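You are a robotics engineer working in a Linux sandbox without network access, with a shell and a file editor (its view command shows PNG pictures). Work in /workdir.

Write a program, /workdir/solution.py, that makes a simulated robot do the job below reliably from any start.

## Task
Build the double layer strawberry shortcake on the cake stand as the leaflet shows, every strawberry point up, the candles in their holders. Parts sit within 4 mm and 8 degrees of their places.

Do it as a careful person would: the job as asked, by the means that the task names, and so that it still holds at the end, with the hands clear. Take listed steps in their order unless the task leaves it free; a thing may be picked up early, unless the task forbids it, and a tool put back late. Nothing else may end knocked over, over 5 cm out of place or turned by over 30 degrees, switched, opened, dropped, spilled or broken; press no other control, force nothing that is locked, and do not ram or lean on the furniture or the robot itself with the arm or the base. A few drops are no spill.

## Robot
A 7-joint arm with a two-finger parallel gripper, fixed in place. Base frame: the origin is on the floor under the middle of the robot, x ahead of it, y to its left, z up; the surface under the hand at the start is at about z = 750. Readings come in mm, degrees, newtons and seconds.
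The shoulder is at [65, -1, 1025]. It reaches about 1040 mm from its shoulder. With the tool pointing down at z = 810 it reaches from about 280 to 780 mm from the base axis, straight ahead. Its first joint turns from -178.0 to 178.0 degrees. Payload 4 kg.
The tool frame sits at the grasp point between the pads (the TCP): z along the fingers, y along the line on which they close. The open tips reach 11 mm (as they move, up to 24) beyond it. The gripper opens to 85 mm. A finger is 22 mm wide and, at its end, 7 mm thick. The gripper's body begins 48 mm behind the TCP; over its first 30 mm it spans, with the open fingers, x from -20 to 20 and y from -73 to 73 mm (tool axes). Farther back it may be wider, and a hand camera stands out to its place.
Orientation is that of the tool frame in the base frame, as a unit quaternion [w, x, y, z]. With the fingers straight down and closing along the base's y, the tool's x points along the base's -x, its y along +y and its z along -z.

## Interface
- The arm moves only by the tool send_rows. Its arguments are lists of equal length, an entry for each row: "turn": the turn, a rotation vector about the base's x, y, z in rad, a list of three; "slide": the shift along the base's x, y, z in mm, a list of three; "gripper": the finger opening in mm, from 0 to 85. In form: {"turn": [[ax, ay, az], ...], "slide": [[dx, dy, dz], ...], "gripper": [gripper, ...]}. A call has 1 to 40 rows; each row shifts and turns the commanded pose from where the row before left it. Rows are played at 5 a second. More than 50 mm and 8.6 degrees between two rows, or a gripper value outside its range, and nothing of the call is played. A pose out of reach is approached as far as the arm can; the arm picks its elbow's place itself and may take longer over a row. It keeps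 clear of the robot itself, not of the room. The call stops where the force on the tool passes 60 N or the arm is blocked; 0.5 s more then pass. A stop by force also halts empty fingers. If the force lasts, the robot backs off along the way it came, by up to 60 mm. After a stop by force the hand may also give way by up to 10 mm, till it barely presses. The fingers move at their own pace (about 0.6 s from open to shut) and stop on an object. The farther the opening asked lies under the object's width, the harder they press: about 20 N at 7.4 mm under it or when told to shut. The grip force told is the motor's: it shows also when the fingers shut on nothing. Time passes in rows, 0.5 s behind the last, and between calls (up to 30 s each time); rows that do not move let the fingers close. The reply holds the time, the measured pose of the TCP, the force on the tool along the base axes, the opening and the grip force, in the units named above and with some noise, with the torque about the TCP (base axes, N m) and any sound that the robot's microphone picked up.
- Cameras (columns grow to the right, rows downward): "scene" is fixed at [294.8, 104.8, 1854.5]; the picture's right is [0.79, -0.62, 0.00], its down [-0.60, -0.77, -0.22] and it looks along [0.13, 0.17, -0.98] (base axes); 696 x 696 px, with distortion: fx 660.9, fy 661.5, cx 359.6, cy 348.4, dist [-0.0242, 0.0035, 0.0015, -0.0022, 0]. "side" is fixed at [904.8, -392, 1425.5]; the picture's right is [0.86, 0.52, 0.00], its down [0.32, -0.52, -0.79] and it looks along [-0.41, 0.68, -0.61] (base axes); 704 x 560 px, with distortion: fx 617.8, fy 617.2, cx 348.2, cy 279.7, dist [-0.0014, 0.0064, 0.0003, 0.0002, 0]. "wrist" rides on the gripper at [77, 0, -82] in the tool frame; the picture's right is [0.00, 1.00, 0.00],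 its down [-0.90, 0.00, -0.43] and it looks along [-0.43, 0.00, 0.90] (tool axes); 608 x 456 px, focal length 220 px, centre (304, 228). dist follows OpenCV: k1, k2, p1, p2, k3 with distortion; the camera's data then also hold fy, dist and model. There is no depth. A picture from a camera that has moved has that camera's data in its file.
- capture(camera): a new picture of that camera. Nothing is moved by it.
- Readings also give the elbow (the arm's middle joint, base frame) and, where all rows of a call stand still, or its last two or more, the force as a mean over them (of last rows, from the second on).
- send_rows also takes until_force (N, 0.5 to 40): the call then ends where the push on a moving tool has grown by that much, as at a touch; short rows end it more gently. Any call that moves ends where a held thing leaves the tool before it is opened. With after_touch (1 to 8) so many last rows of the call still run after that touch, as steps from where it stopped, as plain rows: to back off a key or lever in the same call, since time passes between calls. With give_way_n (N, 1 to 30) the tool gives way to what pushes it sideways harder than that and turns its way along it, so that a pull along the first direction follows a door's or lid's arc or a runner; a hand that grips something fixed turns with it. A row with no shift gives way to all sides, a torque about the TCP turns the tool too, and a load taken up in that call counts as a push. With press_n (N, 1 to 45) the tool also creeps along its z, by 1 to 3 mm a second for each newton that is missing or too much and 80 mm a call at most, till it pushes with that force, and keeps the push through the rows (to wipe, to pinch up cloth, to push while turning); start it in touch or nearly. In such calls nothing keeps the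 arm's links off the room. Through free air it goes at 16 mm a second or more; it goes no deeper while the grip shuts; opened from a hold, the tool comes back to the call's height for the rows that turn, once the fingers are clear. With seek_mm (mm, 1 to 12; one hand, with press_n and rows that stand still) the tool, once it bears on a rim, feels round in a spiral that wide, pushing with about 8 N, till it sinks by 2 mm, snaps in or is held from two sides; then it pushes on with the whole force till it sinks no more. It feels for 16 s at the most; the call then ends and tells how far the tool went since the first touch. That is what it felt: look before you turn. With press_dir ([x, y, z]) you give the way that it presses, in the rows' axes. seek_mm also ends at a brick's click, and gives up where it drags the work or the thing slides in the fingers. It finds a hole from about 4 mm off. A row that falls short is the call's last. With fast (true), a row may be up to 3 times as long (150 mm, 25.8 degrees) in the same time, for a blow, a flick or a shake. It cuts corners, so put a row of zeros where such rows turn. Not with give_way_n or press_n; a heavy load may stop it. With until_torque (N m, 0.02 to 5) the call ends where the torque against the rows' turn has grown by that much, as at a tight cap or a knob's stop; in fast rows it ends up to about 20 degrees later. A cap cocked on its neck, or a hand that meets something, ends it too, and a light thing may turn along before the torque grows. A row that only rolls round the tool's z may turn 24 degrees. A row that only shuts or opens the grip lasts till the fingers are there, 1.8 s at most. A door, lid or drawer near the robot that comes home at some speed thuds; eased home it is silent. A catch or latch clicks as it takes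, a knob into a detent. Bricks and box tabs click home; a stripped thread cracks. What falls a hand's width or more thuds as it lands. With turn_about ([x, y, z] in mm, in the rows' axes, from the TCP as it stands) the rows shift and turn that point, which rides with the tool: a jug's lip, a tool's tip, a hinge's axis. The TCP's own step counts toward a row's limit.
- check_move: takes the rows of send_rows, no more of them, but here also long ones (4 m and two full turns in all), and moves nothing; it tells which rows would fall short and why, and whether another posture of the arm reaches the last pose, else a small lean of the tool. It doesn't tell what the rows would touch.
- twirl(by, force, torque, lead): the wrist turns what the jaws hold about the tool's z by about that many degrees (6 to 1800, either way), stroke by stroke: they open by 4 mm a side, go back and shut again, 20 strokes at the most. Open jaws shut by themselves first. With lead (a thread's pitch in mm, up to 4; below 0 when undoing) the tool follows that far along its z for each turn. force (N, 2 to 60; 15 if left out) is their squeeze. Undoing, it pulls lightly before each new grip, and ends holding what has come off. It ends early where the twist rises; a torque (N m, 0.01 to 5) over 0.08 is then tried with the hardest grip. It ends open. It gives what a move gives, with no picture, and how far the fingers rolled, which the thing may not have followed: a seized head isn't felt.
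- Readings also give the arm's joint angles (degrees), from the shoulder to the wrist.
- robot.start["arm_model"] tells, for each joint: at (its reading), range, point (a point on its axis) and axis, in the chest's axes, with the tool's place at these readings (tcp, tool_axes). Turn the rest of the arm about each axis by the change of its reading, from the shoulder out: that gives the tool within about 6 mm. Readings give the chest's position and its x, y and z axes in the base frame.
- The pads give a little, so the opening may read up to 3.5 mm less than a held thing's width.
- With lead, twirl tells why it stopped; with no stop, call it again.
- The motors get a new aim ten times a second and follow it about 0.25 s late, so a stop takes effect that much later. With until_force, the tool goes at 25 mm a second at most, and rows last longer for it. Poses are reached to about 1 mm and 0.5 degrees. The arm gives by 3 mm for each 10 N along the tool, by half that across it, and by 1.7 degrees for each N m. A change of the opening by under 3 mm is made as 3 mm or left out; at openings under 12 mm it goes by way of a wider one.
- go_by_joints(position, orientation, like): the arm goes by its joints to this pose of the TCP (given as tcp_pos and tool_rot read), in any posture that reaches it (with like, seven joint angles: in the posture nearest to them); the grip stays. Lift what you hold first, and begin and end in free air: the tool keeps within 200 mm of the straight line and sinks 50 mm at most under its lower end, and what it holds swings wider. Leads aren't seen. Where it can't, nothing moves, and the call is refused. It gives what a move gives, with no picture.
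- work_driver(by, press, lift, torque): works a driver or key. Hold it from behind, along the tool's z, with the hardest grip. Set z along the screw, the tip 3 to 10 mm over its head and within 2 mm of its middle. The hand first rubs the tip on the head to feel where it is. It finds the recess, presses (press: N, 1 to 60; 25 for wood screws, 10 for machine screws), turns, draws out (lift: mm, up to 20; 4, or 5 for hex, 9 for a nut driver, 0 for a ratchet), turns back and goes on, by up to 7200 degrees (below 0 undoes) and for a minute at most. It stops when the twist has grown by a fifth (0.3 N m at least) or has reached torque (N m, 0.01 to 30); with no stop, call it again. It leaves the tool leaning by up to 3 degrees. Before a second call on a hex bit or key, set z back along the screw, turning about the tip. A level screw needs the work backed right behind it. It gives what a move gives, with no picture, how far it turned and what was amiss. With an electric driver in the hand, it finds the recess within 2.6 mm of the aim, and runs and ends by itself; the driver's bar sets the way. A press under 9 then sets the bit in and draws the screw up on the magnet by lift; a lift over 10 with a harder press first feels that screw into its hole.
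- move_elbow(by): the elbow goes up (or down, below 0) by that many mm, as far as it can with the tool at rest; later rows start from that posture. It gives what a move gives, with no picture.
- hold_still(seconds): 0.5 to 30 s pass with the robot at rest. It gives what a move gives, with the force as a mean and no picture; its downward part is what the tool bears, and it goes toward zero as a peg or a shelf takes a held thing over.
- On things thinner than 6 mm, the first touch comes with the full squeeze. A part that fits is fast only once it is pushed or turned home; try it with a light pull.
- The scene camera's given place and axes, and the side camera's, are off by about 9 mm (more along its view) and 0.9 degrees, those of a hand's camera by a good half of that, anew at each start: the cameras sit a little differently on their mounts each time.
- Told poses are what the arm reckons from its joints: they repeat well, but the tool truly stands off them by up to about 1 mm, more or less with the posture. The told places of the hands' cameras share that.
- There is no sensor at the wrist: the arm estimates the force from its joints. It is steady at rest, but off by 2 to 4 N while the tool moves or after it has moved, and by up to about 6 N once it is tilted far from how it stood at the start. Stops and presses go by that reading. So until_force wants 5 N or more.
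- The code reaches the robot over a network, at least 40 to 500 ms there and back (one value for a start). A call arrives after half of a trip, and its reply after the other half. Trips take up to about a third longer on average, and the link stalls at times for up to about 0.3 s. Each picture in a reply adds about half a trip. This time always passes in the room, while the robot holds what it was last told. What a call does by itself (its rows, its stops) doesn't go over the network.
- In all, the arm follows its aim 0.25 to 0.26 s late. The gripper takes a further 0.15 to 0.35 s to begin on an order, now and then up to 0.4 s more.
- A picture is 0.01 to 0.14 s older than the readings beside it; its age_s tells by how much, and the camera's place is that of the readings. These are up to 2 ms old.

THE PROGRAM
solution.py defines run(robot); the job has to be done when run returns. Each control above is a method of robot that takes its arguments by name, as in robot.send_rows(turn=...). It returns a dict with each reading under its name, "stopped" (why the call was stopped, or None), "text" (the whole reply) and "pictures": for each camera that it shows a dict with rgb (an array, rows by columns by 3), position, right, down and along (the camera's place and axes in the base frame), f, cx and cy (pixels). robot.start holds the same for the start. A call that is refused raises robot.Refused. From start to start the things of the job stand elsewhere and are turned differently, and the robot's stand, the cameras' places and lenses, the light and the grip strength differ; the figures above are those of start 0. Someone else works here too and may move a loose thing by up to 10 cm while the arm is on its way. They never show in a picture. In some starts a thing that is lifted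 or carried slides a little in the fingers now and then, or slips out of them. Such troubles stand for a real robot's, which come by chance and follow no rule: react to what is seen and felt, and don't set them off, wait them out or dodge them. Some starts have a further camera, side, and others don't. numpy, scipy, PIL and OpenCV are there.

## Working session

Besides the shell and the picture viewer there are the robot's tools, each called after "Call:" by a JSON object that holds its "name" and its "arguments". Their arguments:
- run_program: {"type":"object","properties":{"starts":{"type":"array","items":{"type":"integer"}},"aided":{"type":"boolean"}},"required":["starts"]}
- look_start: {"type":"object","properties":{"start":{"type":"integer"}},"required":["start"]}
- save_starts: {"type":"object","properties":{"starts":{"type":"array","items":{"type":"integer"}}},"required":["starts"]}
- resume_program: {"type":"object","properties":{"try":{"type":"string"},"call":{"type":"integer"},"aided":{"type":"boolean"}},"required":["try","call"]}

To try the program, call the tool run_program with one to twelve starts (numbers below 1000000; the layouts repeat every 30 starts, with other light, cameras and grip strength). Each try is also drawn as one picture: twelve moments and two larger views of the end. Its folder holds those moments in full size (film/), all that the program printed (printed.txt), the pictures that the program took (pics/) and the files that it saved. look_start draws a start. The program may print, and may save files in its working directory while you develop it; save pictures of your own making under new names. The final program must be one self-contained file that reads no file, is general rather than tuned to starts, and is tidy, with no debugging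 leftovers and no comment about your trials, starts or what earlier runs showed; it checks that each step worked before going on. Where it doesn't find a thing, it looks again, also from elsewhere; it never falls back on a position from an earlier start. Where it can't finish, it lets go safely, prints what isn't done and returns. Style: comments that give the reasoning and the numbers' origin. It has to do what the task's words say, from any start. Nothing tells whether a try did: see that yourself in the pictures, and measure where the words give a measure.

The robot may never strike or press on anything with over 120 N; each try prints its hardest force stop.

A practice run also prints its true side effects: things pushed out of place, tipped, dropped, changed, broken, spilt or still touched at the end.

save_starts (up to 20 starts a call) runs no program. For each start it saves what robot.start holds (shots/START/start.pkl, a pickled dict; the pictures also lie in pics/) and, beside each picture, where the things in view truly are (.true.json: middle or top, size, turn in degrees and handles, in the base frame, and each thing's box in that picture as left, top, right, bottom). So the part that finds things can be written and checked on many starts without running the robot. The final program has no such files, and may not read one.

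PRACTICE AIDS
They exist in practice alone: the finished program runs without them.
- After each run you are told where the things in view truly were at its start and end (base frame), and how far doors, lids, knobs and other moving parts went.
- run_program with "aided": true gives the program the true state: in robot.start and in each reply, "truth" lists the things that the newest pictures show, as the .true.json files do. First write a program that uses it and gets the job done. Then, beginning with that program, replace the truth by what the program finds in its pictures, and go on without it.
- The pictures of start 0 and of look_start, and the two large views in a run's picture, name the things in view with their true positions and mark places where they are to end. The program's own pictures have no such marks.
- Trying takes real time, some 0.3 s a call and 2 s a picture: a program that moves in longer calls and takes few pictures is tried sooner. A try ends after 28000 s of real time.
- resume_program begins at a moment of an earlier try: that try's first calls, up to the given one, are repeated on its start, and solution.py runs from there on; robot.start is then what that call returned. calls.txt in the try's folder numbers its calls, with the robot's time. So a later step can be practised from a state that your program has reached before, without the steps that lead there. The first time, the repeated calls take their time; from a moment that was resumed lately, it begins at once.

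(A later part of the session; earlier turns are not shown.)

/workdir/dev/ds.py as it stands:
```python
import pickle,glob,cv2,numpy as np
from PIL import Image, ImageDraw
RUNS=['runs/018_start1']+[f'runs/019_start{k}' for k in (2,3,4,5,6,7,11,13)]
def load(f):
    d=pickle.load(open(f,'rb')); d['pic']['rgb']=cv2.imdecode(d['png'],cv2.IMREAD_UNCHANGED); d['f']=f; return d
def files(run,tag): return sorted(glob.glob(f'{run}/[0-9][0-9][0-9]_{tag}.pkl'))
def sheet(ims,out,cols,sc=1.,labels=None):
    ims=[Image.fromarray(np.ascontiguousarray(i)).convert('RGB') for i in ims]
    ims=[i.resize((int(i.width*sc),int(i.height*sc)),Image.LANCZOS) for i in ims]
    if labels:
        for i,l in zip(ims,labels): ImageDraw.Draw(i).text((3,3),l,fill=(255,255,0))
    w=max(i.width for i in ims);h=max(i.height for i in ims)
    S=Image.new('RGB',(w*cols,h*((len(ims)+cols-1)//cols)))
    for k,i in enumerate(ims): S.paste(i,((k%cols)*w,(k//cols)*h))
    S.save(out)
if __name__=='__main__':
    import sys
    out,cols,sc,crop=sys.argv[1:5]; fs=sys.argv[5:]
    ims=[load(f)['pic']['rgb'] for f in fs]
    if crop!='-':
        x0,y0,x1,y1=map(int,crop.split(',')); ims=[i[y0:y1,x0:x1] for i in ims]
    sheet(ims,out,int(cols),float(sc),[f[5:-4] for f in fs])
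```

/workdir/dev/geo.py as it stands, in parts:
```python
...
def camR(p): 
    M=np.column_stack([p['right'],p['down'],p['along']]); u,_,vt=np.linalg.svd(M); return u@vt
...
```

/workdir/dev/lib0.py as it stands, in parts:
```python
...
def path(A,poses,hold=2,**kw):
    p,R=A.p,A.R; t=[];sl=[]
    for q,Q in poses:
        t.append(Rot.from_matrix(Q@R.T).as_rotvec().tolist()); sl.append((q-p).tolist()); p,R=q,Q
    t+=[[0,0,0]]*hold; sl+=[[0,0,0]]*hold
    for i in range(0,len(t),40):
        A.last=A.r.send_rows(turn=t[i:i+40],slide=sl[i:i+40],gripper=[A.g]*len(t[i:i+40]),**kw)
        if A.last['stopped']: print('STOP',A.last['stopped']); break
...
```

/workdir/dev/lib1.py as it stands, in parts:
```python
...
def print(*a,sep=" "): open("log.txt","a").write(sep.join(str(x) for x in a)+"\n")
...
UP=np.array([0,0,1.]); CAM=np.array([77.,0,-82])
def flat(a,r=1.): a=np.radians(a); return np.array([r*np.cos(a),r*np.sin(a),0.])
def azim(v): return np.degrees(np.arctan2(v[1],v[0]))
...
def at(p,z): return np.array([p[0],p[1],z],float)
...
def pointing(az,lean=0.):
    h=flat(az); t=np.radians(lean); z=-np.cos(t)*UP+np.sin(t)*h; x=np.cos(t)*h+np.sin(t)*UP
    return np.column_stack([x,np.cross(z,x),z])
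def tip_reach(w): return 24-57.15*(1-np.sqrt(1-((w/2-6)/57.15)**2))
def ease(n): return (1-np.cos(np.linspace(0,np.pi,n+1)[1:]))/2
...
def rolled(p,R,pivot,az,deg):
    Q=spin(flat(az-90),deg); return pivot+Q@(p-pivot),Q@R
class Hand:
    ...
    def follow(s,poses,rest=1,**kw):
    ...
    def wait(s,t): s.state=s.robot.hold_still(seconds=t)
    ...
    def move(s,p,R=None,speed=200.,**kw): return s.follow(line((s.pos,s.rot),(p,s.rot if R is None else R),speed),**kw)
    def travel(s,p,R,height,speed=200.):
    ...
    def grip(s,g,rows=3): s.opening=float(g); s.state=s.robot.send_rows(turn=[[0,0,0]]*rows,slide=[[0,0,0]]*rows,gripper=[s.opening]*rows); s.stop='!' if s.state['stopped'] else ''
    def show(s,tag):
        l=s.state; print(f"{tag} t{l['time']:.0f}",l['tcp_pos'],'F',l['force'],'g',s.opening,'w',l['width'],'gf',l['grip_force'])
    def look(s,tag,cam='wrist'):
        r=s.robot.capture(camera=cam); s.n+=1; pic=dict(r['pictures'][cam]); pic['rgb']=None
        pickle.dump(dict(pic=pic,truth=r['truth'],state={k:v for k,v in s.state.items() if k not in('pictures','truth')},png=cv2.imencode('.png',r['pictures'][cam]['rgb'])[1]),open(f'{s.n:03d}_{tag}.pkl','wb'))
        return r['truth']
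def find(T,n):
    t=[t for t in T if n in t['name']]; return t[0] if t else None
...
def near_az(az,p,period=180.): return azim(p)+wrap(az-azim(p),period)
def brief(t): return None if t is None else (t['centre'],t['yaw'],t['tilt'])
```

```bash
cd /workdir; for s in 13 11; do python - <<E
L=[l.split() for l in open('runs/021_start$s/calls.txt')]
t=[float(l[1]) for l in L]; 
print(' '.join(f"{i+1}{L[i][3][0]}{t[i]-t[i-1]:.1f}" for i in range(17,185)))
E
done; for s in 2 3 4 5 6 7 11 13; do python - <<E
import numpy as np
L=[l.split() for l in open('runs/019_start$s/calls.txt')]
t=np.array([float(l[1]) for l in L]); print($s,np.median([t[i]-t[i-1] for i in range(1,len(L)) if L[i][3]=='capture']))
E
done
```

```text
18s1.4 19s1.5 20s1.5 21h1.3 22s1.4 23s1.4 24s1.5 25s1.4 26h1.3 27s1.6 28s1.4 29s1.5 30s1.5 31h1.3 32s1.4 33s1.4 34s1.5 35s1.4 36h1.3 37s1.4 38s1.4 39s1.5 40s1.5 41h1.3 42s1.3 43s1.4 44s1.5 45s1.5 46h1.3 47s1.5 48s3.0 49s1.6 50s1.2 51s1.5 52h1.3 53s1.5 54s1.5 55s1.5 56h1.3 57s1.5 58s1.4 59s1.5 60h1.2 61s1.4 62s1.4 63s1.5 64h1.3 65s1.4 66s1.4 67s1.5 68h1.3 69s1.4 70s1.4 71s1.6 72h1.3 73s1.3 74s3.2 75s1.6 76s1.4 77h1.2 78s1.6 79s1.4 80h1.3 81s1.4 82s1.3 83h1.4 84s1.4 85s1.6 86h1.2 87s1.4 88s1.2 89h1.3 90s1.5 91s1.4 92h1.3 93s1.3 94s3.2 95s1.7 96s1.3 97s1.5 98h1.3 99s1.4 100s1.4 101s1.5 102h1.2 103s1.5 104s1.4 105s1.5 106h1.2 107s1.4 108s1.4 109s1.5 110h1.3 111s1.4 112s1.3 113s1.6 114h1.3 115s1.4 116s1.4 117s1.4 118h1.3 119s1.4 120s3.2 121s1.6 122s1.3 123s1.5 124h1.3 125s1.2 126s1.5 127s1.5 128h1.2 129s1.4 130s1.4 131s1.4 132h1.3 133s1.4 134s1.2 135s1.5 136h1.3 137s1.3 138s1.4 139s1.4 140h1.4 141s1.4 142s1.3 143s1.5 144h1.3 145s1.4 146s7.4 147c0.2 148s2.0 149s1.2 150c0.4 151s2.5 152s1.1 153s1.4 154h1.8 155h1.8 156s1.5 157h1.8 158h1.9 159s1.6 160h1.7 161h1.8 162s1.3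 163h1.8 164h1.8 165s1.2 166h1.8 167h1.8 168s3.0 169s2.8 170c0.3 171s4.9 172c0.3 173s2.4 174h8.8 175s1.4 176c0.3 177s1.4 178s1.2 179c0.3 180s2.5 181s1.2 182s1.3 183h1.8 184h1.8 185s1.5
18s1.4 19s1.6 20s1.5 21h1.3 22s1.5 23s1.6 24s1.5 25s1.6 26h1.3 27s1.5 28s1.5 29s1.6 30s1.5 31h1.3 32s1.5 33s1.4 34s1.6 35s1.5 36h1.3 37s1.5 38s1.4 39s1.6 40s1.5 41h1.3 42s1.5 43s1.4 44s1.5 45s1.6 46h1.4 47s1.4 48s3.0 49s1.7 50s1.5 51s1.5 52h1.4 53s1.4 54s1.5 55s1.5 56h1.4 57s1.5 58s1.4 59s1.5 60h1.4 61s1.4 62s1.5 63s1.5 64h1.4 65s1.4 66s1.5 67s1.5 68h1.4 69s1.6 70s1.5 71s1.6 72h1.4 73s1.2 74s3.2 75s1.7 76s1.5 77h1.3 78s1.5 79s1.5 80h1.3 81s1.5 82s1.4 83h1.4 84s1.4 85s1.5 86h1.3 87s1.5 88s1.4 89h1.4 90s1.6 91s1.5 92h1.3 93s1.5 94s3.2 95s1.6 96s1.3 97s1.5 98h1.4 99s1.5 100s1.4 101s1.6 102h1.3 103s1.5 104s1.4 105s1.6 106h1.3 107s1.3 108s1.4 109s1.6 110h1.3 111s1.5 112s1.4 113s1.6 114h1.3 115s1.5 116s1.5 117s1.5 118h1.4 119s1.4 120s3.0 121s1.8 122s1.6 123s1.5 124h1.4 125s1.5 126s1.4 127s1.6 128h1.3 129s1.5 130s1.5 131s1.5 132h1.3 133s1.5 134s1.4 135s1.5 136h1.4 137s1.4 138s1.5 139s1.6 140h1.3 141s1.3 142s1.4 143s1.6 144h1.3 145s1.6 146s7.5 147c0.4 148s2.0 149s1.2 150c0.4 151s2.6 152s1.2 153s1.2 154h1.9 155h1.9 156s1.5 157h1.9 158h1.8 159s1.6 160h1.8 161h1.8 162s1.7 163h1.8 164h1.9 165s2.4 166h1.8 167h1.9 168s4.6 169c0.3 170s1.2 171s1.9 172c0.3 173h11.1 174c0.3 175s2.1 176s4.8 177c0.4 178s2.7 179h8.8 180s1.5 181c0.4 182s1.4 183s1.2 184c0.4 185s2.6
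2 0.19999999999998863
3 0.10000000000001563
4 0.20000000000004547
5 0.19999999999998863
6 0.2999999999999545
7 0.20000000000001705
11 0.39999999999997726
13 0.30000000000001137
```

```bash
cd /workdir; cat > dev/dent.py <<'E'
import sys; sys.path.insert(0,'dev')
from ds import *; from geo import *
from scipy import ndimage as ndi
def holders(d,z):
    p=d['pic']; f=cv2.GaussianBlur(p['rgb'].astype(np.float32)+4,(0,0),.7); L=np.log(f); y=L[...,1]-L[...,2]; g=L[...,0]-L[...,1]
    m=(y>0.75)&(g<0.32)&(f[...,1]>35); m=ndi.binary_fill_holes(ndi.binary_closing(m,iterations=2)); m=ndi.binary_opening(m,iterations=2)
    lab,n=ndi.label(m); o=[]
    for i in range(1,n+1):
        ys,xs=np.nonzero(lab==i)
        if 150<len(xs)<1500 and abs(xs.mean()-304)<90 and 180<ys.mean()<360:
            r=ray(p,[[xs.mean(),ys.mean()]])[0]; o.append(p['position']+r*(z-p['position'][2])/r[2])
    return np.array(o)
if __name__=='__main__':
  for f in sys.argv[1:]:
    d=load(f); h=holders(d,836)
    if len(h)!=3: print(f,len(h)); continue
    h=h[np.argsort(h@camR(d['pic'])[:,1])]; w=np.linalg.norm(h[0]-h[1]); l=np.linalg.norm((h[0]+h[1])/2-h[2])
    print(f[5:],f'{w:.1f} {l:.1f} ratio {w/l/1.1547:.3f}')
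E
python dev/dent.py $(ls runs/021_start1[13]/*top_{near,after}.pkl | sort) runs/019_start*/*top_near.pkl
```

```text
021_start11/003_top_near.pkl 50.3 42.1 ratio 1.035
021_start11/008_top_after.pkl 47.9 42.8 ratio 0.969
021_start11/009_top_near.pkl 48.7 42.3 ratio 0.997
021_start11/012_top_after.pkl 46.8 42.5 ratio 0.954
021_start11/013_top_near.pkl 46.7 42.1 ratio 0.963
021_start11/016_top_after.pkl 46.2 42.4 ratio 0.944
021_start11/017_top_near.pkl 46.5 42.2 ratio 0.954
021_start11/020_top_after.pkl 44.9 42.7 ratio 0.912
021_start13/003_top_near.pkl 46.2 38.4 ratio 1.041
021_start13/006_top_after.pkl 45.7 39.0 ratio 1.014
021_start13/007_top_near.pkl 46.1 38.6 ratio 1.033
021_start13/012_top_after.pkl 45.9 38.9 ratio 1.023
021_start13/013_top_near.pkl 46.2 38.8 ratio 1.032
021_start13/018_top_after.pkl 45.0 38.7 ratio 1.008
021_start13/019_top_near.pkl 45.4 38.5 ratio 1.020
021_start13/024_top_after.pkl 44.2 38.7 ratio 0.989
019_start11/047_top_near.pkl 50.5 42.3 ratio 1.034
019_start13/049_top_near.pkl 46.1 38.7 ratio 1.032
019_start2/047_top_near.pkl 48.5 40.6 ratio 1.035
019_start3/051_top_near.pkl 47.4 39.2 ratio 1.047
019_start4/049_top_near.pkl 46.2 39.0 ratio 1.028
019_start5/049_top_near.pkl 47.2 40.0 ratio 1.024
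019_start6/047_top_near.pkl 49.0 40.8 ratio 1.041
019_start7/047_top_near.pkl 47.8 40.0 ratio 1.035
```

```bash
cd /workdir; python dev/ds.py view/a.png 3 1 - runs/019_start13/*{peak,nose,dragged}.pkl | head -0; python dev/ds.py view/a.png 3 .9 - runs/019_start2/*{peak,nose,bottom_on}.pkl runs/021_start11/00[3]_top_near.pkl $(ls runs/021_start11/*top_after.pkl | tail -1) $(ls runs/021_start13/*top_after.pkl | tail -1)
```

```text
(no output)
```

View /workdir/view/a.png

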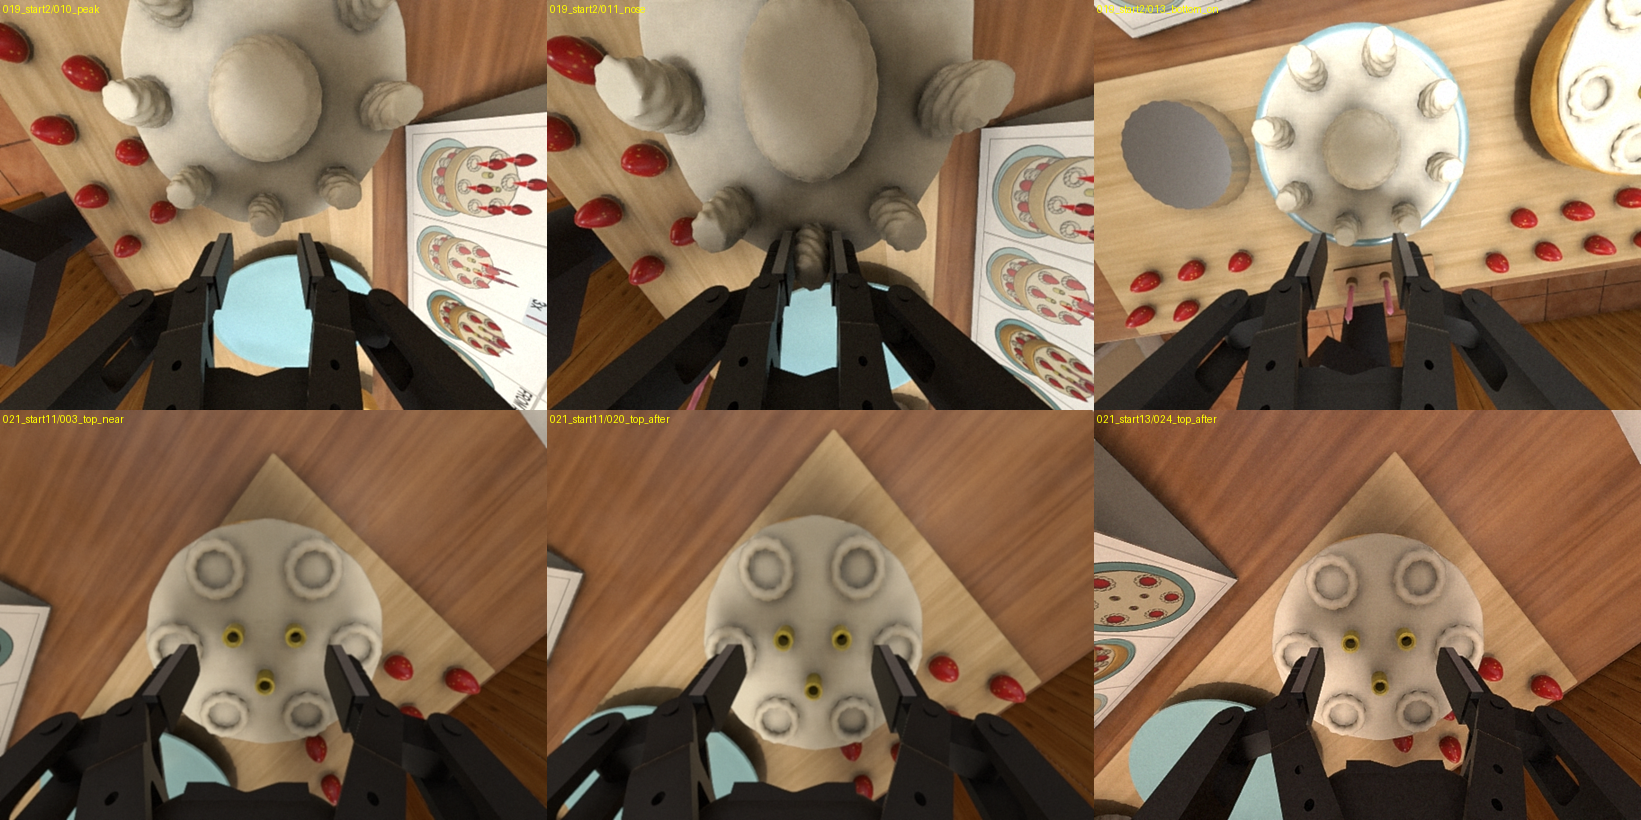

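```bash
cd /workdir; cat > dev/dent2.py <<'E'
import sys; sys.path.insert(0,'dev')
from ds import *; from geo import *
from scipy import ndimage as ndi
def holders(d,z):
    p=d['pic']; f=cv2.GaussianBlur(p['rgb'].astype(np.float32)+4,(0,0),.7); L=np.log(f); y=L[...,1]-L[...,2]; g=L[...,0]-L[...,1]
    y0=np.median(y[100:200,260:350]); g0=np.median(g[100:200,260:350])
    m=(y>y0+.4)&(g<g0+.2)&(f[...,1]>35); m=ndi.binary_fill_holes(ndi.binary_closing(m,iterations=2)); m=ndi.binary_opening(m,iterations=2)
    lab,n=ndi.label(m); o=[]
    for i in range(1,n+1):
        ys,xs=np.nonzero(lab==i)
        if 120<len(xs)<600 and abs(xs.mean()-304)<55 and 100<ys.mean()<240:
            r=ray(p,[[xs.mean(),ys.mean()]])[0]; o.append(p['position']+r*(z-p['position'][2])/r[2])
    return np.array(o)
for run in RUNS:
    o=[]
    for f in files(run,'top_on')+files(run,'high_post'):
        d=load(f); h=holders(d,903)
        if len(h)!=3: continue
        s=np.sort([np.linalg.norm(h[i]-h[i-1]) for i in range(3)]); o.append(f"{d['state']['time']:.0f}s {(1-s[0]/s[1:].mean())*133:.1f}")
    print(run,*o,sep=' | ')
E
python dev/dent2.py
```

```text
runs/018_start1 | 355s 1.1 | 376s 0.2 | 430s 0.4 | 453s 0.7 | 481s 0.5 | 507s 0.6
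runs/019_start2 | 335s 1.2 | 358s 1.4 | 386s 1.3 | 415s 0.9 | 439s 1.2 | 468s 1.1 | 496s 1.2
runs/019_start3 | 359s 2.0 | 381s 0.8 | 408s 2.4 | 434s 1.6 | 457s 2.0 | 485s 1.7 | 512s 1.4
runs/019_start4 | 382s 2.7 | 405s 1.2 | 434s 1.4 | 464s 0.9 | 489s 1.5 | 518s 0.7 | 552s 1.4
runs/019_start5 | 370s 0.5 | 393s 0.6 | 420s 1.6 | 448s 1.1 | 472s 0.9 | 501s 0.9 | 530s 1.2
runs/019_start6 | 357s 3.1 | 381s 3.5 | 410s 1.9 | 439s 3.3 | 464s 2.1 | 495s 3.0 | 529s 3.3
runs/019_start7 | 341s 2.2 | 364s 1.4 | 393s 2.1 | 421s 1.9 | 446s 2.0 | 476s 2.7 | 510s 1.5
runs/019_start11
runs/019_start13 | 412s 29.2 | 473s 26.4 | 500s 24.1 | 533s 25.4 | 563s 26.1
```

```bash
cd /workdir; cat > dev/t23.py <<'E'
def run(robot):
    H=Hand(robot); T=robot.start['truth']; S=np.array(find(T,'stand')['centre']); board=762.
    R=pointing(azim(S),5); p=at(S,1000)-R@CAM-flat(azim(S),60)
    q=Rotation.from_matrix(R).as_quat(); H.state=robot.go_by_joints(position=p.tolist(),orientation=[q[3],*q[:3]],like=[azim(S),20,0,90,0,70,0])
    H.grip(0,4); print('shut',H.wf); t=find(T,'top'); U=np.array(t['centre'])
    az=near_az(t['yaw']+30,U,120); R=pointing(az,12); H.opening=72.
    p=at(U+flat(az,15),board+68.5+11*np.sin(np.radians(12)))-R[:,2]*tip_reach(53); hover=p+40*UP; R0=R
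    def view(tag): H.opening=72.; H.travel(hover,R0,0); H.move(hover,R0); H.look(tag); H.wait(12); H.look(tag)
    view('d0')
    def seq(gs,reads=1):
        o=[]
        for g in gs:
            H.grip(g,1); a=H.wf+H.stop
            for k in range(reads): H.wait(.5); a+=' '+H.wf
            o.append(f'{g}: {a}')
        print(*o,sep=' | ')
    print('ratchet'); H.move(p,speed=50); H.move(p); o=[]
    for g in np.arange(61,48.9,-1.):
        H.state=robot.send_rows(turn=[[0,0,0]]*3,slide=[[0,0,0]]*3,gripper=[g+4.5,g+4.5,g]); a=H.wf+('!' if H.state['stopped'] else ''); H.wait(.5); o.append(f'{g}: {a} {H.wf}')
    print(*o,sep=' | '); H.wait(3); print(H.wf); H.grip(72,1); view('d1')
    print('steps'); H.move(p,speed=50); H.move(p); seq([64,61,58,55,52,49],2); H.grip(72,1); view('d2')
    print('fast'); H.move(p,speed=50); H.move(p); gs=[64,61,58,55,52,49]; H.state=robot.send_rows(turn=[[0,0,0]]*6,slide=[[0,0,0]]*6,gripper=gs); H.opening=49.; seq([49],4); H.grip(72,1); view('d3')
    print('inside'); H.grip(10,2); z=p-(24-tip_reach(53))*R[:,2]; H.move(z,speed=50); H.move(z); seq([14.5,17.5,20.5,23.5],2); H.look('inside'); H.grip(10,2); H.move(hover); view('d4')
    print('single'); a=t['yaw']+90; R=pointing(a,5); H.opening=26.; z=at(U+flat(a,27),board+68.5+1)-R[:,2]*24; H.move(z+40*UP,R); H.move(z,speed=50); H.move(z); seq([16.5,13.5,10.5,7.5],2); H.look('single'); H.grip(26,1); H.move(z+40*UP); view('d5')
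E
cat dev/lib1.py dev/t23.py > solution.py
```

```text
(no output)
```

Call:
{"name": "run_program", "arguments": {"starts": [13,11,7], "aided": true}}

```text
start 13: the program ran to its end; ended at 265 s after 128 calls; force stops 0; side effects: cake upper broken; picture: runs/024_start13/film.png
truly, at the start (base frame, mm): cake stand middle [547.0, 365.0, 777.0], turned -45.0 degrees; bottom sponge layer middle [363.0, 584.0, 825.0], turned -35.0 degrees; top sponge layer middle [767.0, 181.0, 816.0], turned -35.0 degrees; hulled strawberry middle [298.0, 349.0, 777.0], turned -45.0 degrees; hulled strawberry middle [319.0, 421.0, 777.0], turned 2.0 degrees; hulled strawberry middle [244.0, 397.0, 777.0], turned 49.0 degrees; hulled strawberry middle [268.0, 471.0, 777.0], turned 96.0 degrees; hulled strawberry middle [196.0, 451.0, 777.0], turned 143.0 degrees; hulled strawberry middle [212.0, 518.0, 777.0], turned -170.0 degrees; hulled strawberry middle [148.0, 504.0, 777.0], turned -123.0 degrees; hulled strawberry middle [530.0, 114.0, 777.0], turned -76.0 degrees; hulled strawberry middle [600.0, 133.0, 777.0], turned -29.0 degrees; hulled strawberry middle [585.0, 67.0, 777.0], turned 18.0 degrees; hulled strawberry middle [650.0, 81.0, 777.0], turned 65.0 degrees; hulled strawberry middle [633.0, 14.0, 777.0], turned 112.0 degrees; hulled strawberry middle [705.0, 34.0, 777.0], turned 159.0 degrees
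truly, at the end (base frame, mm): cake stand middle [547.0, 365.0, 777.0], turned -45.0 degrees; bottom sponge layer middle [363.0, 584.0, 825.0], turned -35.0 degrees; top sponge layer middle [765.0, 185.0, 816.0], turned -32.0 degrees; hulled strawberry middle [298.0, 349.0, 777.0], turned -45.0 degrees; hulled strawberry middle [319.0, 421.0, 777.0], turned 2.0 degrees; hulled strawberry middle [244.0, 397.0, 777.0], turned 49.0 degrees; hulled strawberry middle [267.0, 471.0, 777.0], turned 96.0 degrees; hulled strawberry middle [196.0, 451.0, 777.0], turned 143.0 degrees; hulled strawberry middle [212.0, 518.0, 777.0], turned -170.0 degrees; hulled strawberry middle [148.0, 504.0, 777.0], turned -123.0 degrees; hulled strawberry middle [530.0, 114.0, 777.0], turned -76.0 degrees; hulled strawberry middle [600.0, 133.0, 777.0], turned -29.0 degrees; hulled strawberry middle [585.0, 67.0, 777.0], turned 18.0 degrees; hulled strawberry middle [650.0, 81.0, 777.0], turned 65.0 degrees; hulled strawberry middle [633.0, 14.0, 777.0], turned 112.0 degrees; hulled strawberry middle [705.0, 34.0, 777.0], turned 159.0 degrees

start 11: the program ran to its end; ended at 277 s after 128 calls; force stops 0; side effects: cake upper broken; picture: runs/024_start11/film.png
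truly, at the start (base frame, mm): cake stand middle [547.0, 365.0, 777.0], turned -45.0 degrees; bottom sponge layer middle [363.0, 584.0, 825.0], turned -35.0 degrees; top sponge layer middle [767.0, 181.0, 816.0], turned -35.0 degrees; hulled strawberry middle [298.0, 349.0, 777.0], turned -45.0 degrees; hulled strawberry middle [319.0, 421.0, 777.0], turned 2.0 degrees; hulled strawberry middle [244.0, 397.0, 777.0], turned 49.0 degrees; hulled strawberry middle [268.0, 471.0, 777.0], turned 96.0 degrees; hulled strawberry middle [197.0, 451.0, 777.0], turned 143.0 degrees; hulled strawberry middle [212.0, 518.0, 777.0], turned -170.0 degrees; hulled strawberry middle [148.0, 504.0, 777.0], turned -123.0 degrees; hulled strawberry middle [530.0, 114.0, 777.0], turned -76.0 degrees; hulled strawberry middle [600.0, 133.0, 777.0], turned -29.0 degrees; hulled strawberry middle [585.0, 67.0, 777.0], turned 18.0 degrees; hulled strawberry middle [650.0, 81.0, 777.0], turned 65.0 degrees; hulled strawberry middle [633.0, 14.0, 777.0], turned 112.0 degrees; hulled strawberry middle [705.0, 34.0, 777.0], turned 159.0 degrees
truly, at the end (base frame, mm): cake stand middle [547.0, 365.0, 777.0], turned -45.0 degrees; bottom sponge layer middle [363.0, 584.0, 825.0], turned -35.0 degrees; top sponge layer middle [764.0, 185.0, 816.0], turned -30.0 degrees; hulled strawberry middle [298.0, 349.0, 777.0], turned -45.0 degrees; hulled strawberry middle [319.0, 421.0, 777.0], turned 2.0 degrees; hulled strawberry middle [244.0, 397.0, 777.0], turned 49.0 degrees; hulled strawberry middle [268.0, 471.0, 777.0], turned 96.0 degrees; hulled strawberry middle [197.0, 451.0, 777.0], turned 143.0 degrees; hulled strawberry middle [212.0, 518.0, 777.0], turned -170.0 degrees; hulled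 strawberry middle [148.0, 504.0, 777.0], turned -123.0 degrees; hulled strawberry middle [530.0, 114.0, 777.0], turned -76.0 degrees; hulled strawberry middle [600.0, 133.0, 777.0], turned -29.0 degrees; hulled strawberry middle [585.0, 67.0, 777.0], turned 18.0 degrees; hulled strawberry middle [650.0, 81.0, 777.0], turned 65.0 degrees; hulled strawberry middle [633.0, 14.0, 777.0], turned 112.0 degrees; hulled strawberry middle [705.0, 34.0, 777.0], turned 159.0 degrees

start 7: the program ran to its end; ended at 255 s after 128 calls; force stops 0; side effects: cake upper broken; picture: runs/024_start7/film.png
truly, at the start (base frame, mm): cake stand middle [570.0, 347.0, 777.0], turned -45.0 degrees; bottom sponge layer middle [387.0, 567.0, 825.0], turned -35.0 degrees; top sponge layer middle [788.0, 163.0, 816.0], turned -35.0 degrees; hulled strawberry middle [320.0, 332.0, 777.0], turned -45.0 degrees; hulled strawberry middle [342.0, 404.0, 777.0], turned 2.0 degrees; hulled strawberry middle [267.0, 380.0, 777.0], turned 49.0 degrees; hulled strawberry middle [290.0, 455.0, 777.0], turned 96.0 degrees; hulled strawberry middle [219.0, 435.0, 777.0], turned 143.0 degrees; hulled strawberry middle [236.0, 502.0, 777.0], turned -170.0 degrees; hulled strawberry middle [171.0, 488.0, 777.0], turned -123.0 degrees; hulled strawberry middle [552.0, 97.0, 777.0], turned -76.0 degrees; hulled strawberry middle [622.0, 115.0, 777.0], turned -29.0 degrees; hulled strawberry middle [606.0, 49.0, 777.0], turned 18.0 degrees; hulled strawberry middle [671.0, 63.0, 777.0], turned 65.0 degrees; hulled strawberry middle [655.0, -4.0, 777.0], turned 112.0 degrees; hulled strawberry middle [726.0, 16.0, 777.0], turned 159.0 degrees
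truly, at the end (base frame, mm): cake stand middle [570.0, 347.0, 777.0], turned -45.0 degrees; bottom sponge layer middle [387.0, 567.0, 825.0], turned -35.0 degrees; top sponge layer middle [787.0, 167.0, 816.0], turned -34.0 degrees; hulled strawberry middle [320.0, 332.0, 777.0], turned -45.0 degrees; hulled strawberry middle [342.0, 404.0, 777.0], turned 2.0 degrees; hulled strawberry middle [267.0, 380.0, 777.0], turned 49.0 degrees; hulled strawberry middle [290.0, 455.0, 777.0], turned 96.0 degrees; hulled strawberry middle [219.0, 435.0, 777.0], turned 143.0 degrees; hulled strawberry middle [236.0, 502.0, 777.0], turned -170.0 degrees; hulled strawberry middle [171.0, 488.0, 777.0], turned -123.0 degrees; hulled strawberry middle [552.0, 97.0, 777.0], turned -76.0 degrees; hulled strawberry middle [622.0, 115.0, 777.0], turned -29.0 degrees; hulled strawberry middle [606.0, 49.0, 777.0], turned 18.0 degrees; hulled strawberry middle [671.0, 63.0, 777.0], turned 65.0 degrees; hulled strawberry middle [655.0, -4.0, 777.0], turned 112.0 degrees; hulled strawberry middle [726.0, 16.0, 777.0], turned 159.0 degrees
```

```bash
cd /workdir; for d in runs/024_start*; do echo $d; cat $d/log.txt; python dev/dent.py $d/*_d[0-9].pkl | awk '{printf "%s %s %s %s | ", substr($1,length($1)-5,2),$2,$3,$5}'; echo; done
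```

```text
runs/024_start11
shut 0.0/33.4
ratchet
61.0: 62.0/2.4 62.0/2.0 | 60.0: 60.7/3.4 60.5/2.6 | 59.0: 59.2/3.6 58.7/2.8 | 58.0: 62.5/0.1 64.9/0.1 | 57.0: 57.2/3.3 57.2/2.5 | 56.0: 59.6/12.3! 66.0/0.0 | 55.0: 55.7/5.0 59.2/16.5 | 54.0: 55.2/13.4 57.2/11.8 | 53.0: 53.7/11.6 56.8/15.8 | 52.0: 52.4/3.7 62.0/0.0 | 51.0: 55.2/14.5! 47.3/22.6 | 50.0: 50.8/3.0 50.8/2.6 | 49.0: 46.9/29.2 51.3/14.5
52.8/13.7
steps
64: 64.5/0.0 64.5/0.0 64.5/0.0 | 61: 61.2/0.0 61.2/0.0 61.2/0.1 | 58: 58.3/0.1 58.3/0.2 58.3/0.0 | 55: 55.7/2.2 55.7/1.8 55.7/2.0 | 52: 60.5/0.0 51.9/4.5 51.7/2.5 | 49: 49.9/8.3 53.7/1.1 46.4/27.9
fast
49: 49.3/5.6 48.8/3.8 48.8/3.6 48.8/3.1 48.8/3.3
inside
14.5: 14.1/0.1 14.1/0.0 14.1/0.0 | 17.5: 16.7/0.2 16.7/0.1 16.7/0.1 | 20.5: 20.9/0.0 20.9/0.1 20.9/0.1 | 23.5: 24.0/0.1 24.0/0.1 24.0/0.1
single
  SHORT [777.  198.6 894.2] [781.28679225 201.40365388 895.40867275] [14.0, 75.3, -0.9, 1.8, -2.3, 97.3, 35.0]
16.5: 16.5/0.4 16.5/0.2 16.5/0.5 | 13.5: 14.3/4.4 14.3/3.1 14.1/2.4 | 10.5: 12.8/16.8 12.1/9.8 11.7/9.1 | 7.5: 10.8/19.6 9.7/16.9 9.2/11.8
  SHORT [780.2 200.6 885.3] [781.28679225 201.40365388 895.40867275] [14.2, 76.3, 1.5, 1.2, -4.7, 96.6, 35.0]
  SHORT [776.5 197.6 885.4] [777.75976531 180.05864251 892.54240149] [14.7, 75.6, 8.3, 2.4, -10.2, 96.9, 27.3]
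d0 50.5 41.9 1.043 | d0 50.3 42.1 1.036 | d1 45.8 42.0 0.946 | d1 45.8 42.1 0.942 | d2 45.9 41.9 0.948 | d2 45.7 41.9 0.945 | d3 45.5 42.2 0.934 | d3 45.5 42.3 0.932 | d4 45.7 41.9 0.945 | d4 45.7 42.1 0.941 | d5 42.0 36.9 0.984 | d5 41.8 37.0 0.978 | 
runs/024_start13
shut 0.0/31.9
ratchet
61.0: 61.6/1.8 61.6/1.9 | 60.0: 60.4/11.2 60.8/2.4 | 59.0: 56.6/26.4 60.0/2.8 | 58.0: 59.3/5.1 58.9/2.7 | 57.0: 60.4/1.8 57.8/3.3 | 56.0: 56.6/4.3 56.2/2.5 | 55.0: 56.2/7.9 55.1/2.8 | 54.0: 54.0/31.6 50.5/24.8 | 53.0: 54.7/10.3 54.3/5.5 | 52.0: 53.6/5.3 53.2/3.2 | 51.0: 52.1/4.5 47.1/21.8 | 50.0: 50.9/7.2 54.7/12.5 | 49.0: 50.2/6.7 52.8/1.0
49.0/2.6
steps
64: 63.8/0.1 63.8/0.1 63.8/0.1 | 61: 60.8/0.1 60.8/0.1 60.8/0.0 | 58: 58.1/0.1 58.1/0.1 58.1/0.1 | 55: 55.5/2.0 55.5/2.1 55.5/2.1 | 52: 52.8/5.1 52.4/2.9 52.4/3.1 | 49: 50.2/6.8 49.0/3.5 49.0/3.0
fast
49: 53.2/3.7! 50.2/5.2 49.8/2.7 49.8/2.5 49.8/3.1
inside
14.5: 14.4/0.0 14.4/0.1 14.4/0.2 | 17.5: 16.7/0.0 16.7/0.3 16.7/0.0 | 20.5: 20.9/0.1 20.9/0.0 20.9/0.1 | 23.5: 24.3/0.1 24.3/0.1 24.3/0.0
single
  SHORT [776.8 198.  894.1] [781.28679225 201.40365388 895.40867275] [14.1, 74.8, -5.2, 3.2, 2.4, 96.4, 34.6]
16.5: 16.0/0.7 16.3/0.9 16.0/1.2 | 13.5: 14.8/5.8 14.1/3.6 14.1/2.6 | 10.5: 12.9/13.1 12.2/9.5 12.2/8.6 | 7.5: 10.6/19.6 9.9/16.4 9.5/14.8
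  SHORT [779.7 201.6 885.2] [781.28679225 201.40365388 895.40867275] [14.2, 75.9, -2.9, 2.3, -0.2, 96.0, 35.1]
  SHORT [776.3 196.9 885.5] [777.75976531 180.05864251 892.54240149] [14.7, 75.9, 1.3, 2.0, -2.7, 97.0, 27.1]
d0 46.1 38.8 1.029 | d0 46.2 38.6 1.038 | d1 41.9 38.8 0.933 | d1 42.0 38.6 0.940 | d2 42.0 38.7 0.941 | d2 42.1 38.4 0.949 | d3 42.0 38.6 0.943 | d3 42.0 38.6 0.942 | d4 42.0 38.7 0.939 | d4 42.0 38.7 0.941 | d5 39.1 33.5 1.009 | d5 38.8 33.6 1.000 | 
runs/024_start7
shut 0.0/30.7
ratchet
61.0: 62.1/2.2 62.1/2.0 | 60.0: 60.9/3.1 60.9/2.6 | 59.0: 60.0/5.9 58.8/2.5 | 58.0: 58.8/4.7 57.6/1.2 | 57.0: 66.9/0.2 57.6/4.7 | 56.0: 56.7/6.9 56.1/34.2 | 55.0: 60.3/16.6! 55.5/0.3 | 54.0: 57.9/13.0! 54.3/6.5 | 53.0: 54.0/5.5 53.7/3.7 | 52.0: 52.8/2.8 52.8/3.9 | 51.0: 53.1/14.3 48.0/22.5 | 50.0: 54.0/11.1! 50.7/6.1 | 49.0: 49.5/6.2 50.1/4.6
50.1/4.2
steps
64: 63.9/0.0 63.9/0.0 63.9/0.1 | 61: 60.9/0.6 60.9/0.1 60.9/0.2 | 58: 58.8/2.8 58.8/2.9 58.8/1.7 | 55: 57.9/8.4! 65.1/1.3 56.1/6.2 | 52: 53.1/3.6 52.8/2.9 53.1/3.4 | 49: 49.5/6.1 46.8/26.3 50.1/9.5
fast
49: 54.9/13.5! 49.5/4.7 52.8/15.6 49.5/4.9 49.2/3.5
inside
14.5: 14.4/0.1 14.4/0.2 14.4/0.1 | 17.5: 17.1/0.1 17.1/0.1 17.1/0.0 | 20.5: 20.1/0.0 20.1/0.1 20.1/0.1 | 23.5: 23.7/0.1 23.7/0.2 23.7/0.1
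single
  SHORT [799.2 174.1 893.7] [802.28679225 183.40365388 895.40867275] [12.6, 75.0, -7.2, 3.1, 6.1, 93.4, 15.5]
16.5: 15.9/0.3 15.9/0.2 15.9/0.0 | 13.5: 13.5/2.3 13.5/2.0 13.5/2.7 | 10.5: 12.9/12.3 12.0/8.8 11.7/8.0 | 7.5: 10.8/17.0 10.5/14.2 9.9/14.0
  SHORT [800.9 183.5 885.3] [802.28679225 183.40365388 895.40867275] [13.4, 76.2, -4.3, 1.9, 3.4, 93.1, 15.2]
  SHORT [798.5 181.8 884.9] [798.75976531 162.05864251 892.54240149] [13.5, 75.9, -0.7, 2.4, 0.2, 93.4, 13.0]
d0 47.6 39.8 1.035 | d0 47.6 39.8 1.037 | d1 45.5 40.2 0.981 | d1 45.6 40.3 0.980 | d2 44.1 40.1 0.952 | d2 44.1 40.2 0.950 | d3 43.9 40.1 0.948 | d3 43.8 40.0 0.950 | d4 43.9 39.9 0.954 | d4 43.9 40.0 0.952 | d5 40.8 38.9 0.909 | d5 40.9 38.8 0.913 | 
```

```bash
cd /workdir; python dev/ds.py view/a.png 3 1.4 104,60,504,400 runs/024_start*/*inside.pkl runs/024_start*/*single.pkl
```

```text
(no output)
```

View /workdir/view/a.png

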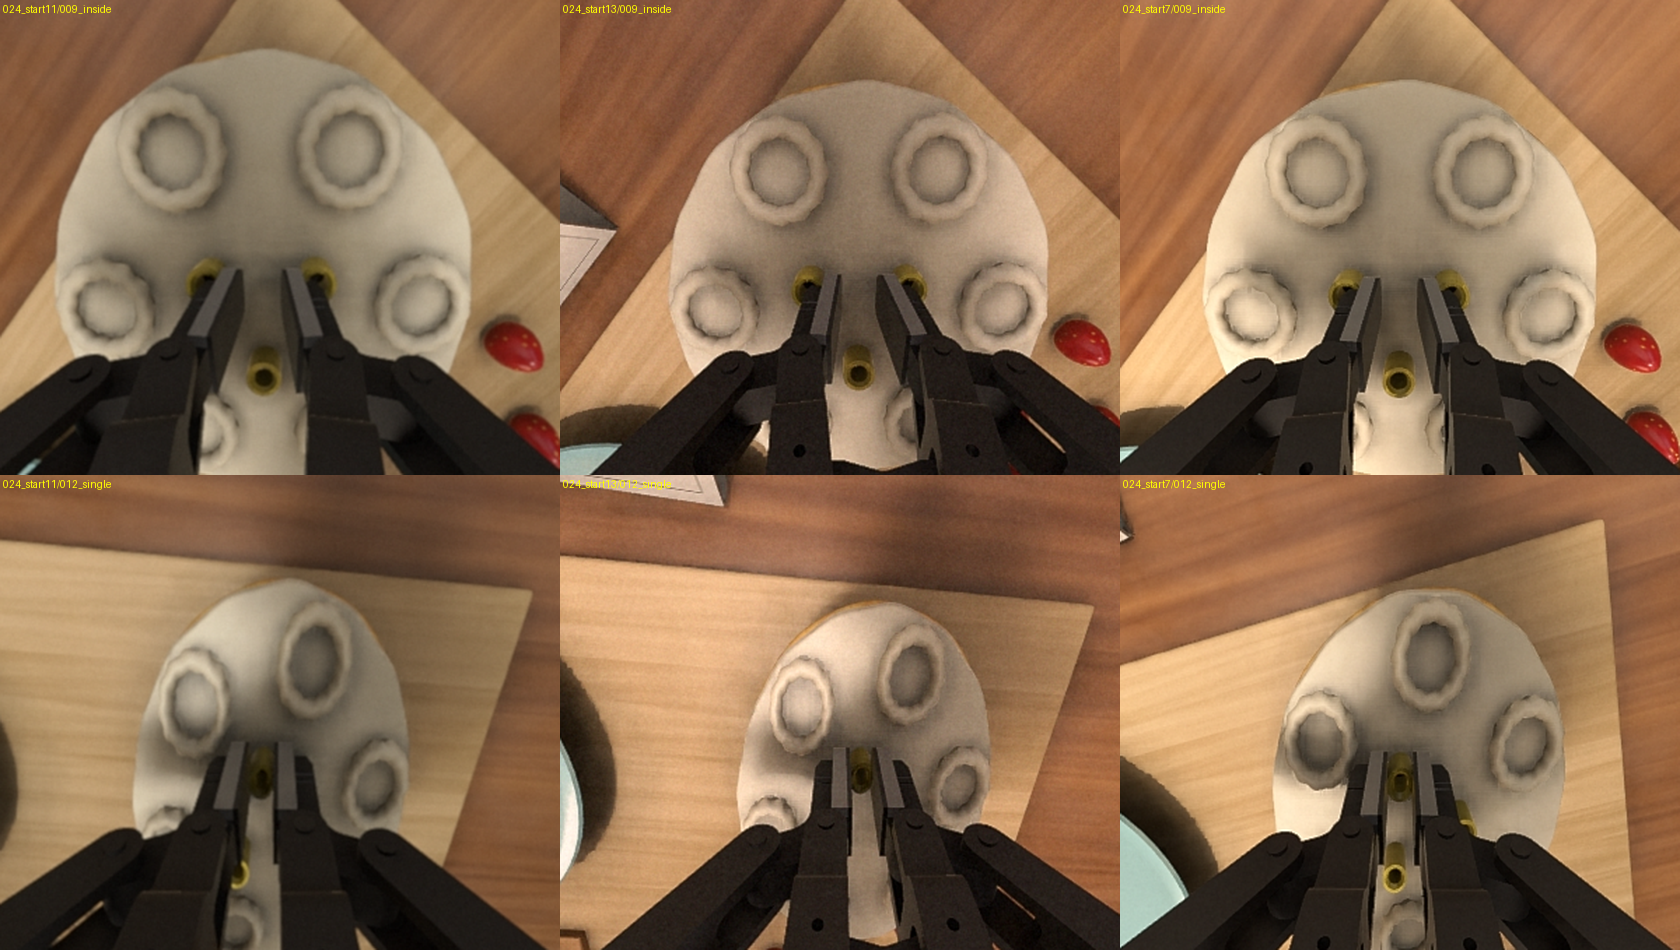

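```bash
cd /workdir; cat > dev/t24.py <<'E'
def run(robot):
    H=Hand(robot); T=robot.start['truth']; S=np.array(find(T,'stand')['centre']); board=762.
    R=pointing(azim(S),5); p=at(S,1000)-R@CAM-flat(azim(S),60)
    q=Rotation.from_matrix(R).as_quat(); H.state=robot.go_by_joints(position=p.tolist(),orientation=[q[3],*q[:3]],like=[azim(S),20,0,90,0,70,0])
    H.grip(0,4); print('shut',H.wf); kg=H.state['grip_force']/8; t=find(T,'top'); U=np.array(t['centre'])
    def view(tag):
        H.opening=60.; R=pointing(t['yaw']+30,14); h=at(U+flat(t['yaw']+30,5),893); H.travel(h,R,0); H.move(h,R); H.wait(4); return find(H.look(tag),'top')
    view('d0')
    for i,F in enumerate((4.2,5.2,6.2,7.2)):
        az=t['yaw']+90; R=pointing(az,10); g=round(15-F/2.9-F/kg,1); H.opening=26.
        p=at(U+flat(az,27+1.5),board+68+11*np.sin(np.radians(10)))-R[:,2]*24
        H.move(p+22*UP,R); H.grip(g+3.2,1); H.grip(g,1); print('F',F,'order',g,'free',H.wf); H.grip(26,1); H.move(p,R,speed=50); H.move(p,R); o=[]
        for x in (g+3.2,g):
            H.grip(x,1); a=H.wf+H.stop
            for k in range(3): H.wait(.5); a+=' '+H.wf
            o.append(a)
        print(*o,sep=' | ')
        def rel(tag):
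            t=find(H.look(tag),'top'); H.show(f"{tag} {brief(t)} {np.round((t['centre']-H.pos)@H.rot,0)}"); return t
        rel('pinched')
        piv=at(U-flat(az,62),board+28); path=[(lambda a,b:(a+1*UP*min(1,4*s),b))(*rolled(p,R,piv,az,45*s)) for s in ease(30)]
        H.follow(path); t=rel('rolled')
        if t['tilt']>30:
            H.move(H.pos+8*UP,speed=20); rel('lifted'); H.wait(10); rel('waited'); H.move(*path[-1],speed=20)
            H.follow(path[::-1]+[(p+UP,R)]); t=rel('back'); H.grip(26,1); H.move(p+22*UP,R)
        else: H.grip(26,1); H.move(p+28*UP,R)
        U=np.array(t['centre']); t=view(f'd{i+1}'); U=np.array(t['centre']); print(brief(t))
E
cat dev/lib1.py dev/t24.py > solution.py
```

```text
(no output)
```

Call:
{"name": "run_program", "arguments": {"starts": [13,5], "aided": true}}

```text
start 13: the program ran to its end; ended at 284 s after 127 calls; force stops 0; side effects: cake upper broken; picture: runs/025_start13/film.png
truly, at the start (base frame, mm): cake stand middle [547.0, 365.0, 777.0], turned -45.0 degrees; bottom sponge layer middle [363.0, 584.0, 825.0], turned -35.0 degrees; top sponge layer middle [767.0, 181.0, 816.0], turned -35.0 degrees; hulled strawberry middle [298.0, 349.0, 777.0], turned -45.0 degrees; hulled strawberry middle [319.0, 421.0, 777.0], turned 2.0 degrees; hulled strawberry middle [244.0, 397.0, 777.0], turned 49.0 degrees; hulled strawberry middle [268.0, 471.0, 777.0], turned 96.0 degrees; hulled strawberry middle [196.0, 451.0, 777.0], turned 143.0 degrees; hulled strawberry middle [212.0, 518.0, 777.0], turned -170.0 degrees; hulled strawberry middle [148.0, 504.0, 777.0], turned -123.0 degrees; hulled strawberry middle [530.0, 114.0, 777.0], turned -76.0 degrees; hulled strawberry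 middle [600.0, 133.0, 777.0], turned -29.0 degrees; hulled strawberry middle [585.0, 67.0, 777.0], turned 18.0 degrees; hulled strawberry middle [650.0, 81.0, 777.0], turned 65.0 degrees; hulled strawberry middle [633.0, 14.0, 777.0], turned 112.0 degrees; hulled strawberry middle [705.0, 34.0, 777.0], turned 159.0 degrees
truly, at the end (base frame, mm): cake stand middle [547.0, 365.0, 777.0], turned -45.0 degrees; bottom sponge layer middle [363.0, 584.0, 825.0], turned -35.0 degrees; top sponge layer middle [751.0, 161.0, 816.0], turned -34.0 degrees; hulled strawberry middle [298.0, 349.0, 777.0], turned -45.0 degrees; hulled strawberry middle [319.0, 421.0, 777.0], turned 2.0 degrees; hulled strawberry middle [244.0, 397.0, 777.0], turned 49.0 degrees; hulled strawberry middle [267.0, 471.0, 777.0], turned 96.0 degrees; hulled strawberry middle [196.0, 451.0, 777.0], turned 143.0 degrees; hulled strawberry middle [212.0, 518.0, 777.0], turned -170.0 degrees; hulled strawberry middle [148.0, 504.0, 777.0], turned -123.0 degrees; hulled strawberry middle [530.0, 114.0, 777.0], turned -76.0 degrees; hulled strawberry middle [600.0, 133.0, 777.0], turned -29.0 degrees; hulled strawberry middle [585.0, 67.0, 777.0], turned 18.0 degrees; hulled strawberry middle [649.0, 81.0, 777.0], turned 65.0 degrees; hulled strawberry middle [633.0, 14.0, 777.0], turned 112.0 degrees; hulled strawberry middle [705.0, 34.0, 777.0], turned 159.0 degrees

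start 5: the program ran to its end; ended at 250 s after 121 calls; force stops 0; side effects: none; picture: runs/025_start5/film.png
truly, at the start (base frame, mm): cake stand middle [539.0, 379.0, 777.0], turned -45.0 degrees; bottom sponge layer middle [355.0, 598.0, 825.0], turned -35.0 degrees; top sponge layer middle [758.0, 195.0, 816.0], turned -35.0 degrees; hulled strawberry middle [289.0, 363.0, 777.0], turned -45.0 degrees; hulled strawberry middle [311.0, 435.0, 777.0], turned 2.0 degrees; hulled strawberry middle [236.0, 411.0, 777.0], turned 49.0 degrees; hulled strawberry middle [259.0, 485.0, 777.0], turned 96.0 degrees; hulled strawberry middle [188.0, 465.0, 777.0], turned 143.0 degrees; hulled strawberry middle [204.0, 532.0, 777.0], turned -170.0 degrees; hulled strawberry middle [139.0, 518.0, 777.0], turned -123.0 degrees; hulled strawberry middle [521.0, 128.0, 777.0], turned -76.0 degrees; hulled strawberry middle [591.0, 147.0, 777.0], turned -29.0 degrees; hulled strawberry middle [576.0, 81.0, 777.0], turned 18.0 degrees; hulled strawberry middle [641.0, 95.0, 777.0], turned 65.0 degrees; hulled strawberry middle [625.0, 28.0, 777.0], turned 112.0 degrees; hulled strawberry middle [696.0, 48.0, 777.0], turned 159.0 degrees
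truly, at the end (base frame, mm): cake stand middle [539.0, 379.0, 777.0], turned -45.0 degrees; bottom sponge layer middle [355.0, 598.0, 825.0], turned -35.0 degrees; top sponge layer middle [751.0, 177.0, 816.0], turned -32.0 degrees; hulled strawberry middle [289.0, 363.0, 777.0], turned -45.0 degrees; hulled strawberry middle [311.0, 435.0, 777.0], turned 2.0 degrees; hulled strawberry middle [236.0, 411.0, 777.0], turned 49.0 degrees; hulled strawberry middle [259.0, 485.0, 777.0], turned 96.0 degrees; hulled strawberry middle [188.0, 465.0, 777.0], turned 143.0 degrees; hulled strawberry middle [204.0, 532.0, 777.0], turned -170.0 degrees; hulled strawberry middle [139.0, 518.0, 777.0], turned -123.0 degrees; hulled strawberry middle [521.0, 128.0, 777.0], turned -76.0 degrees; hulled strawberry middle [591.0, 147.0, 777.0], turned -29.0 degrees; hulled strawberry middle [576.0, 81.0, 777.0], turned 18.0 degrees; hulled strawberry middle [641.0, 95.0, 777.0], turned 65.0 degrees; hulled strawberry middle [625.0, 28.0, 777.0], turned 112.0 degrees; hulled strawberry middle [696.0, 48.0, 777.0], turned 159.0 degrees
```

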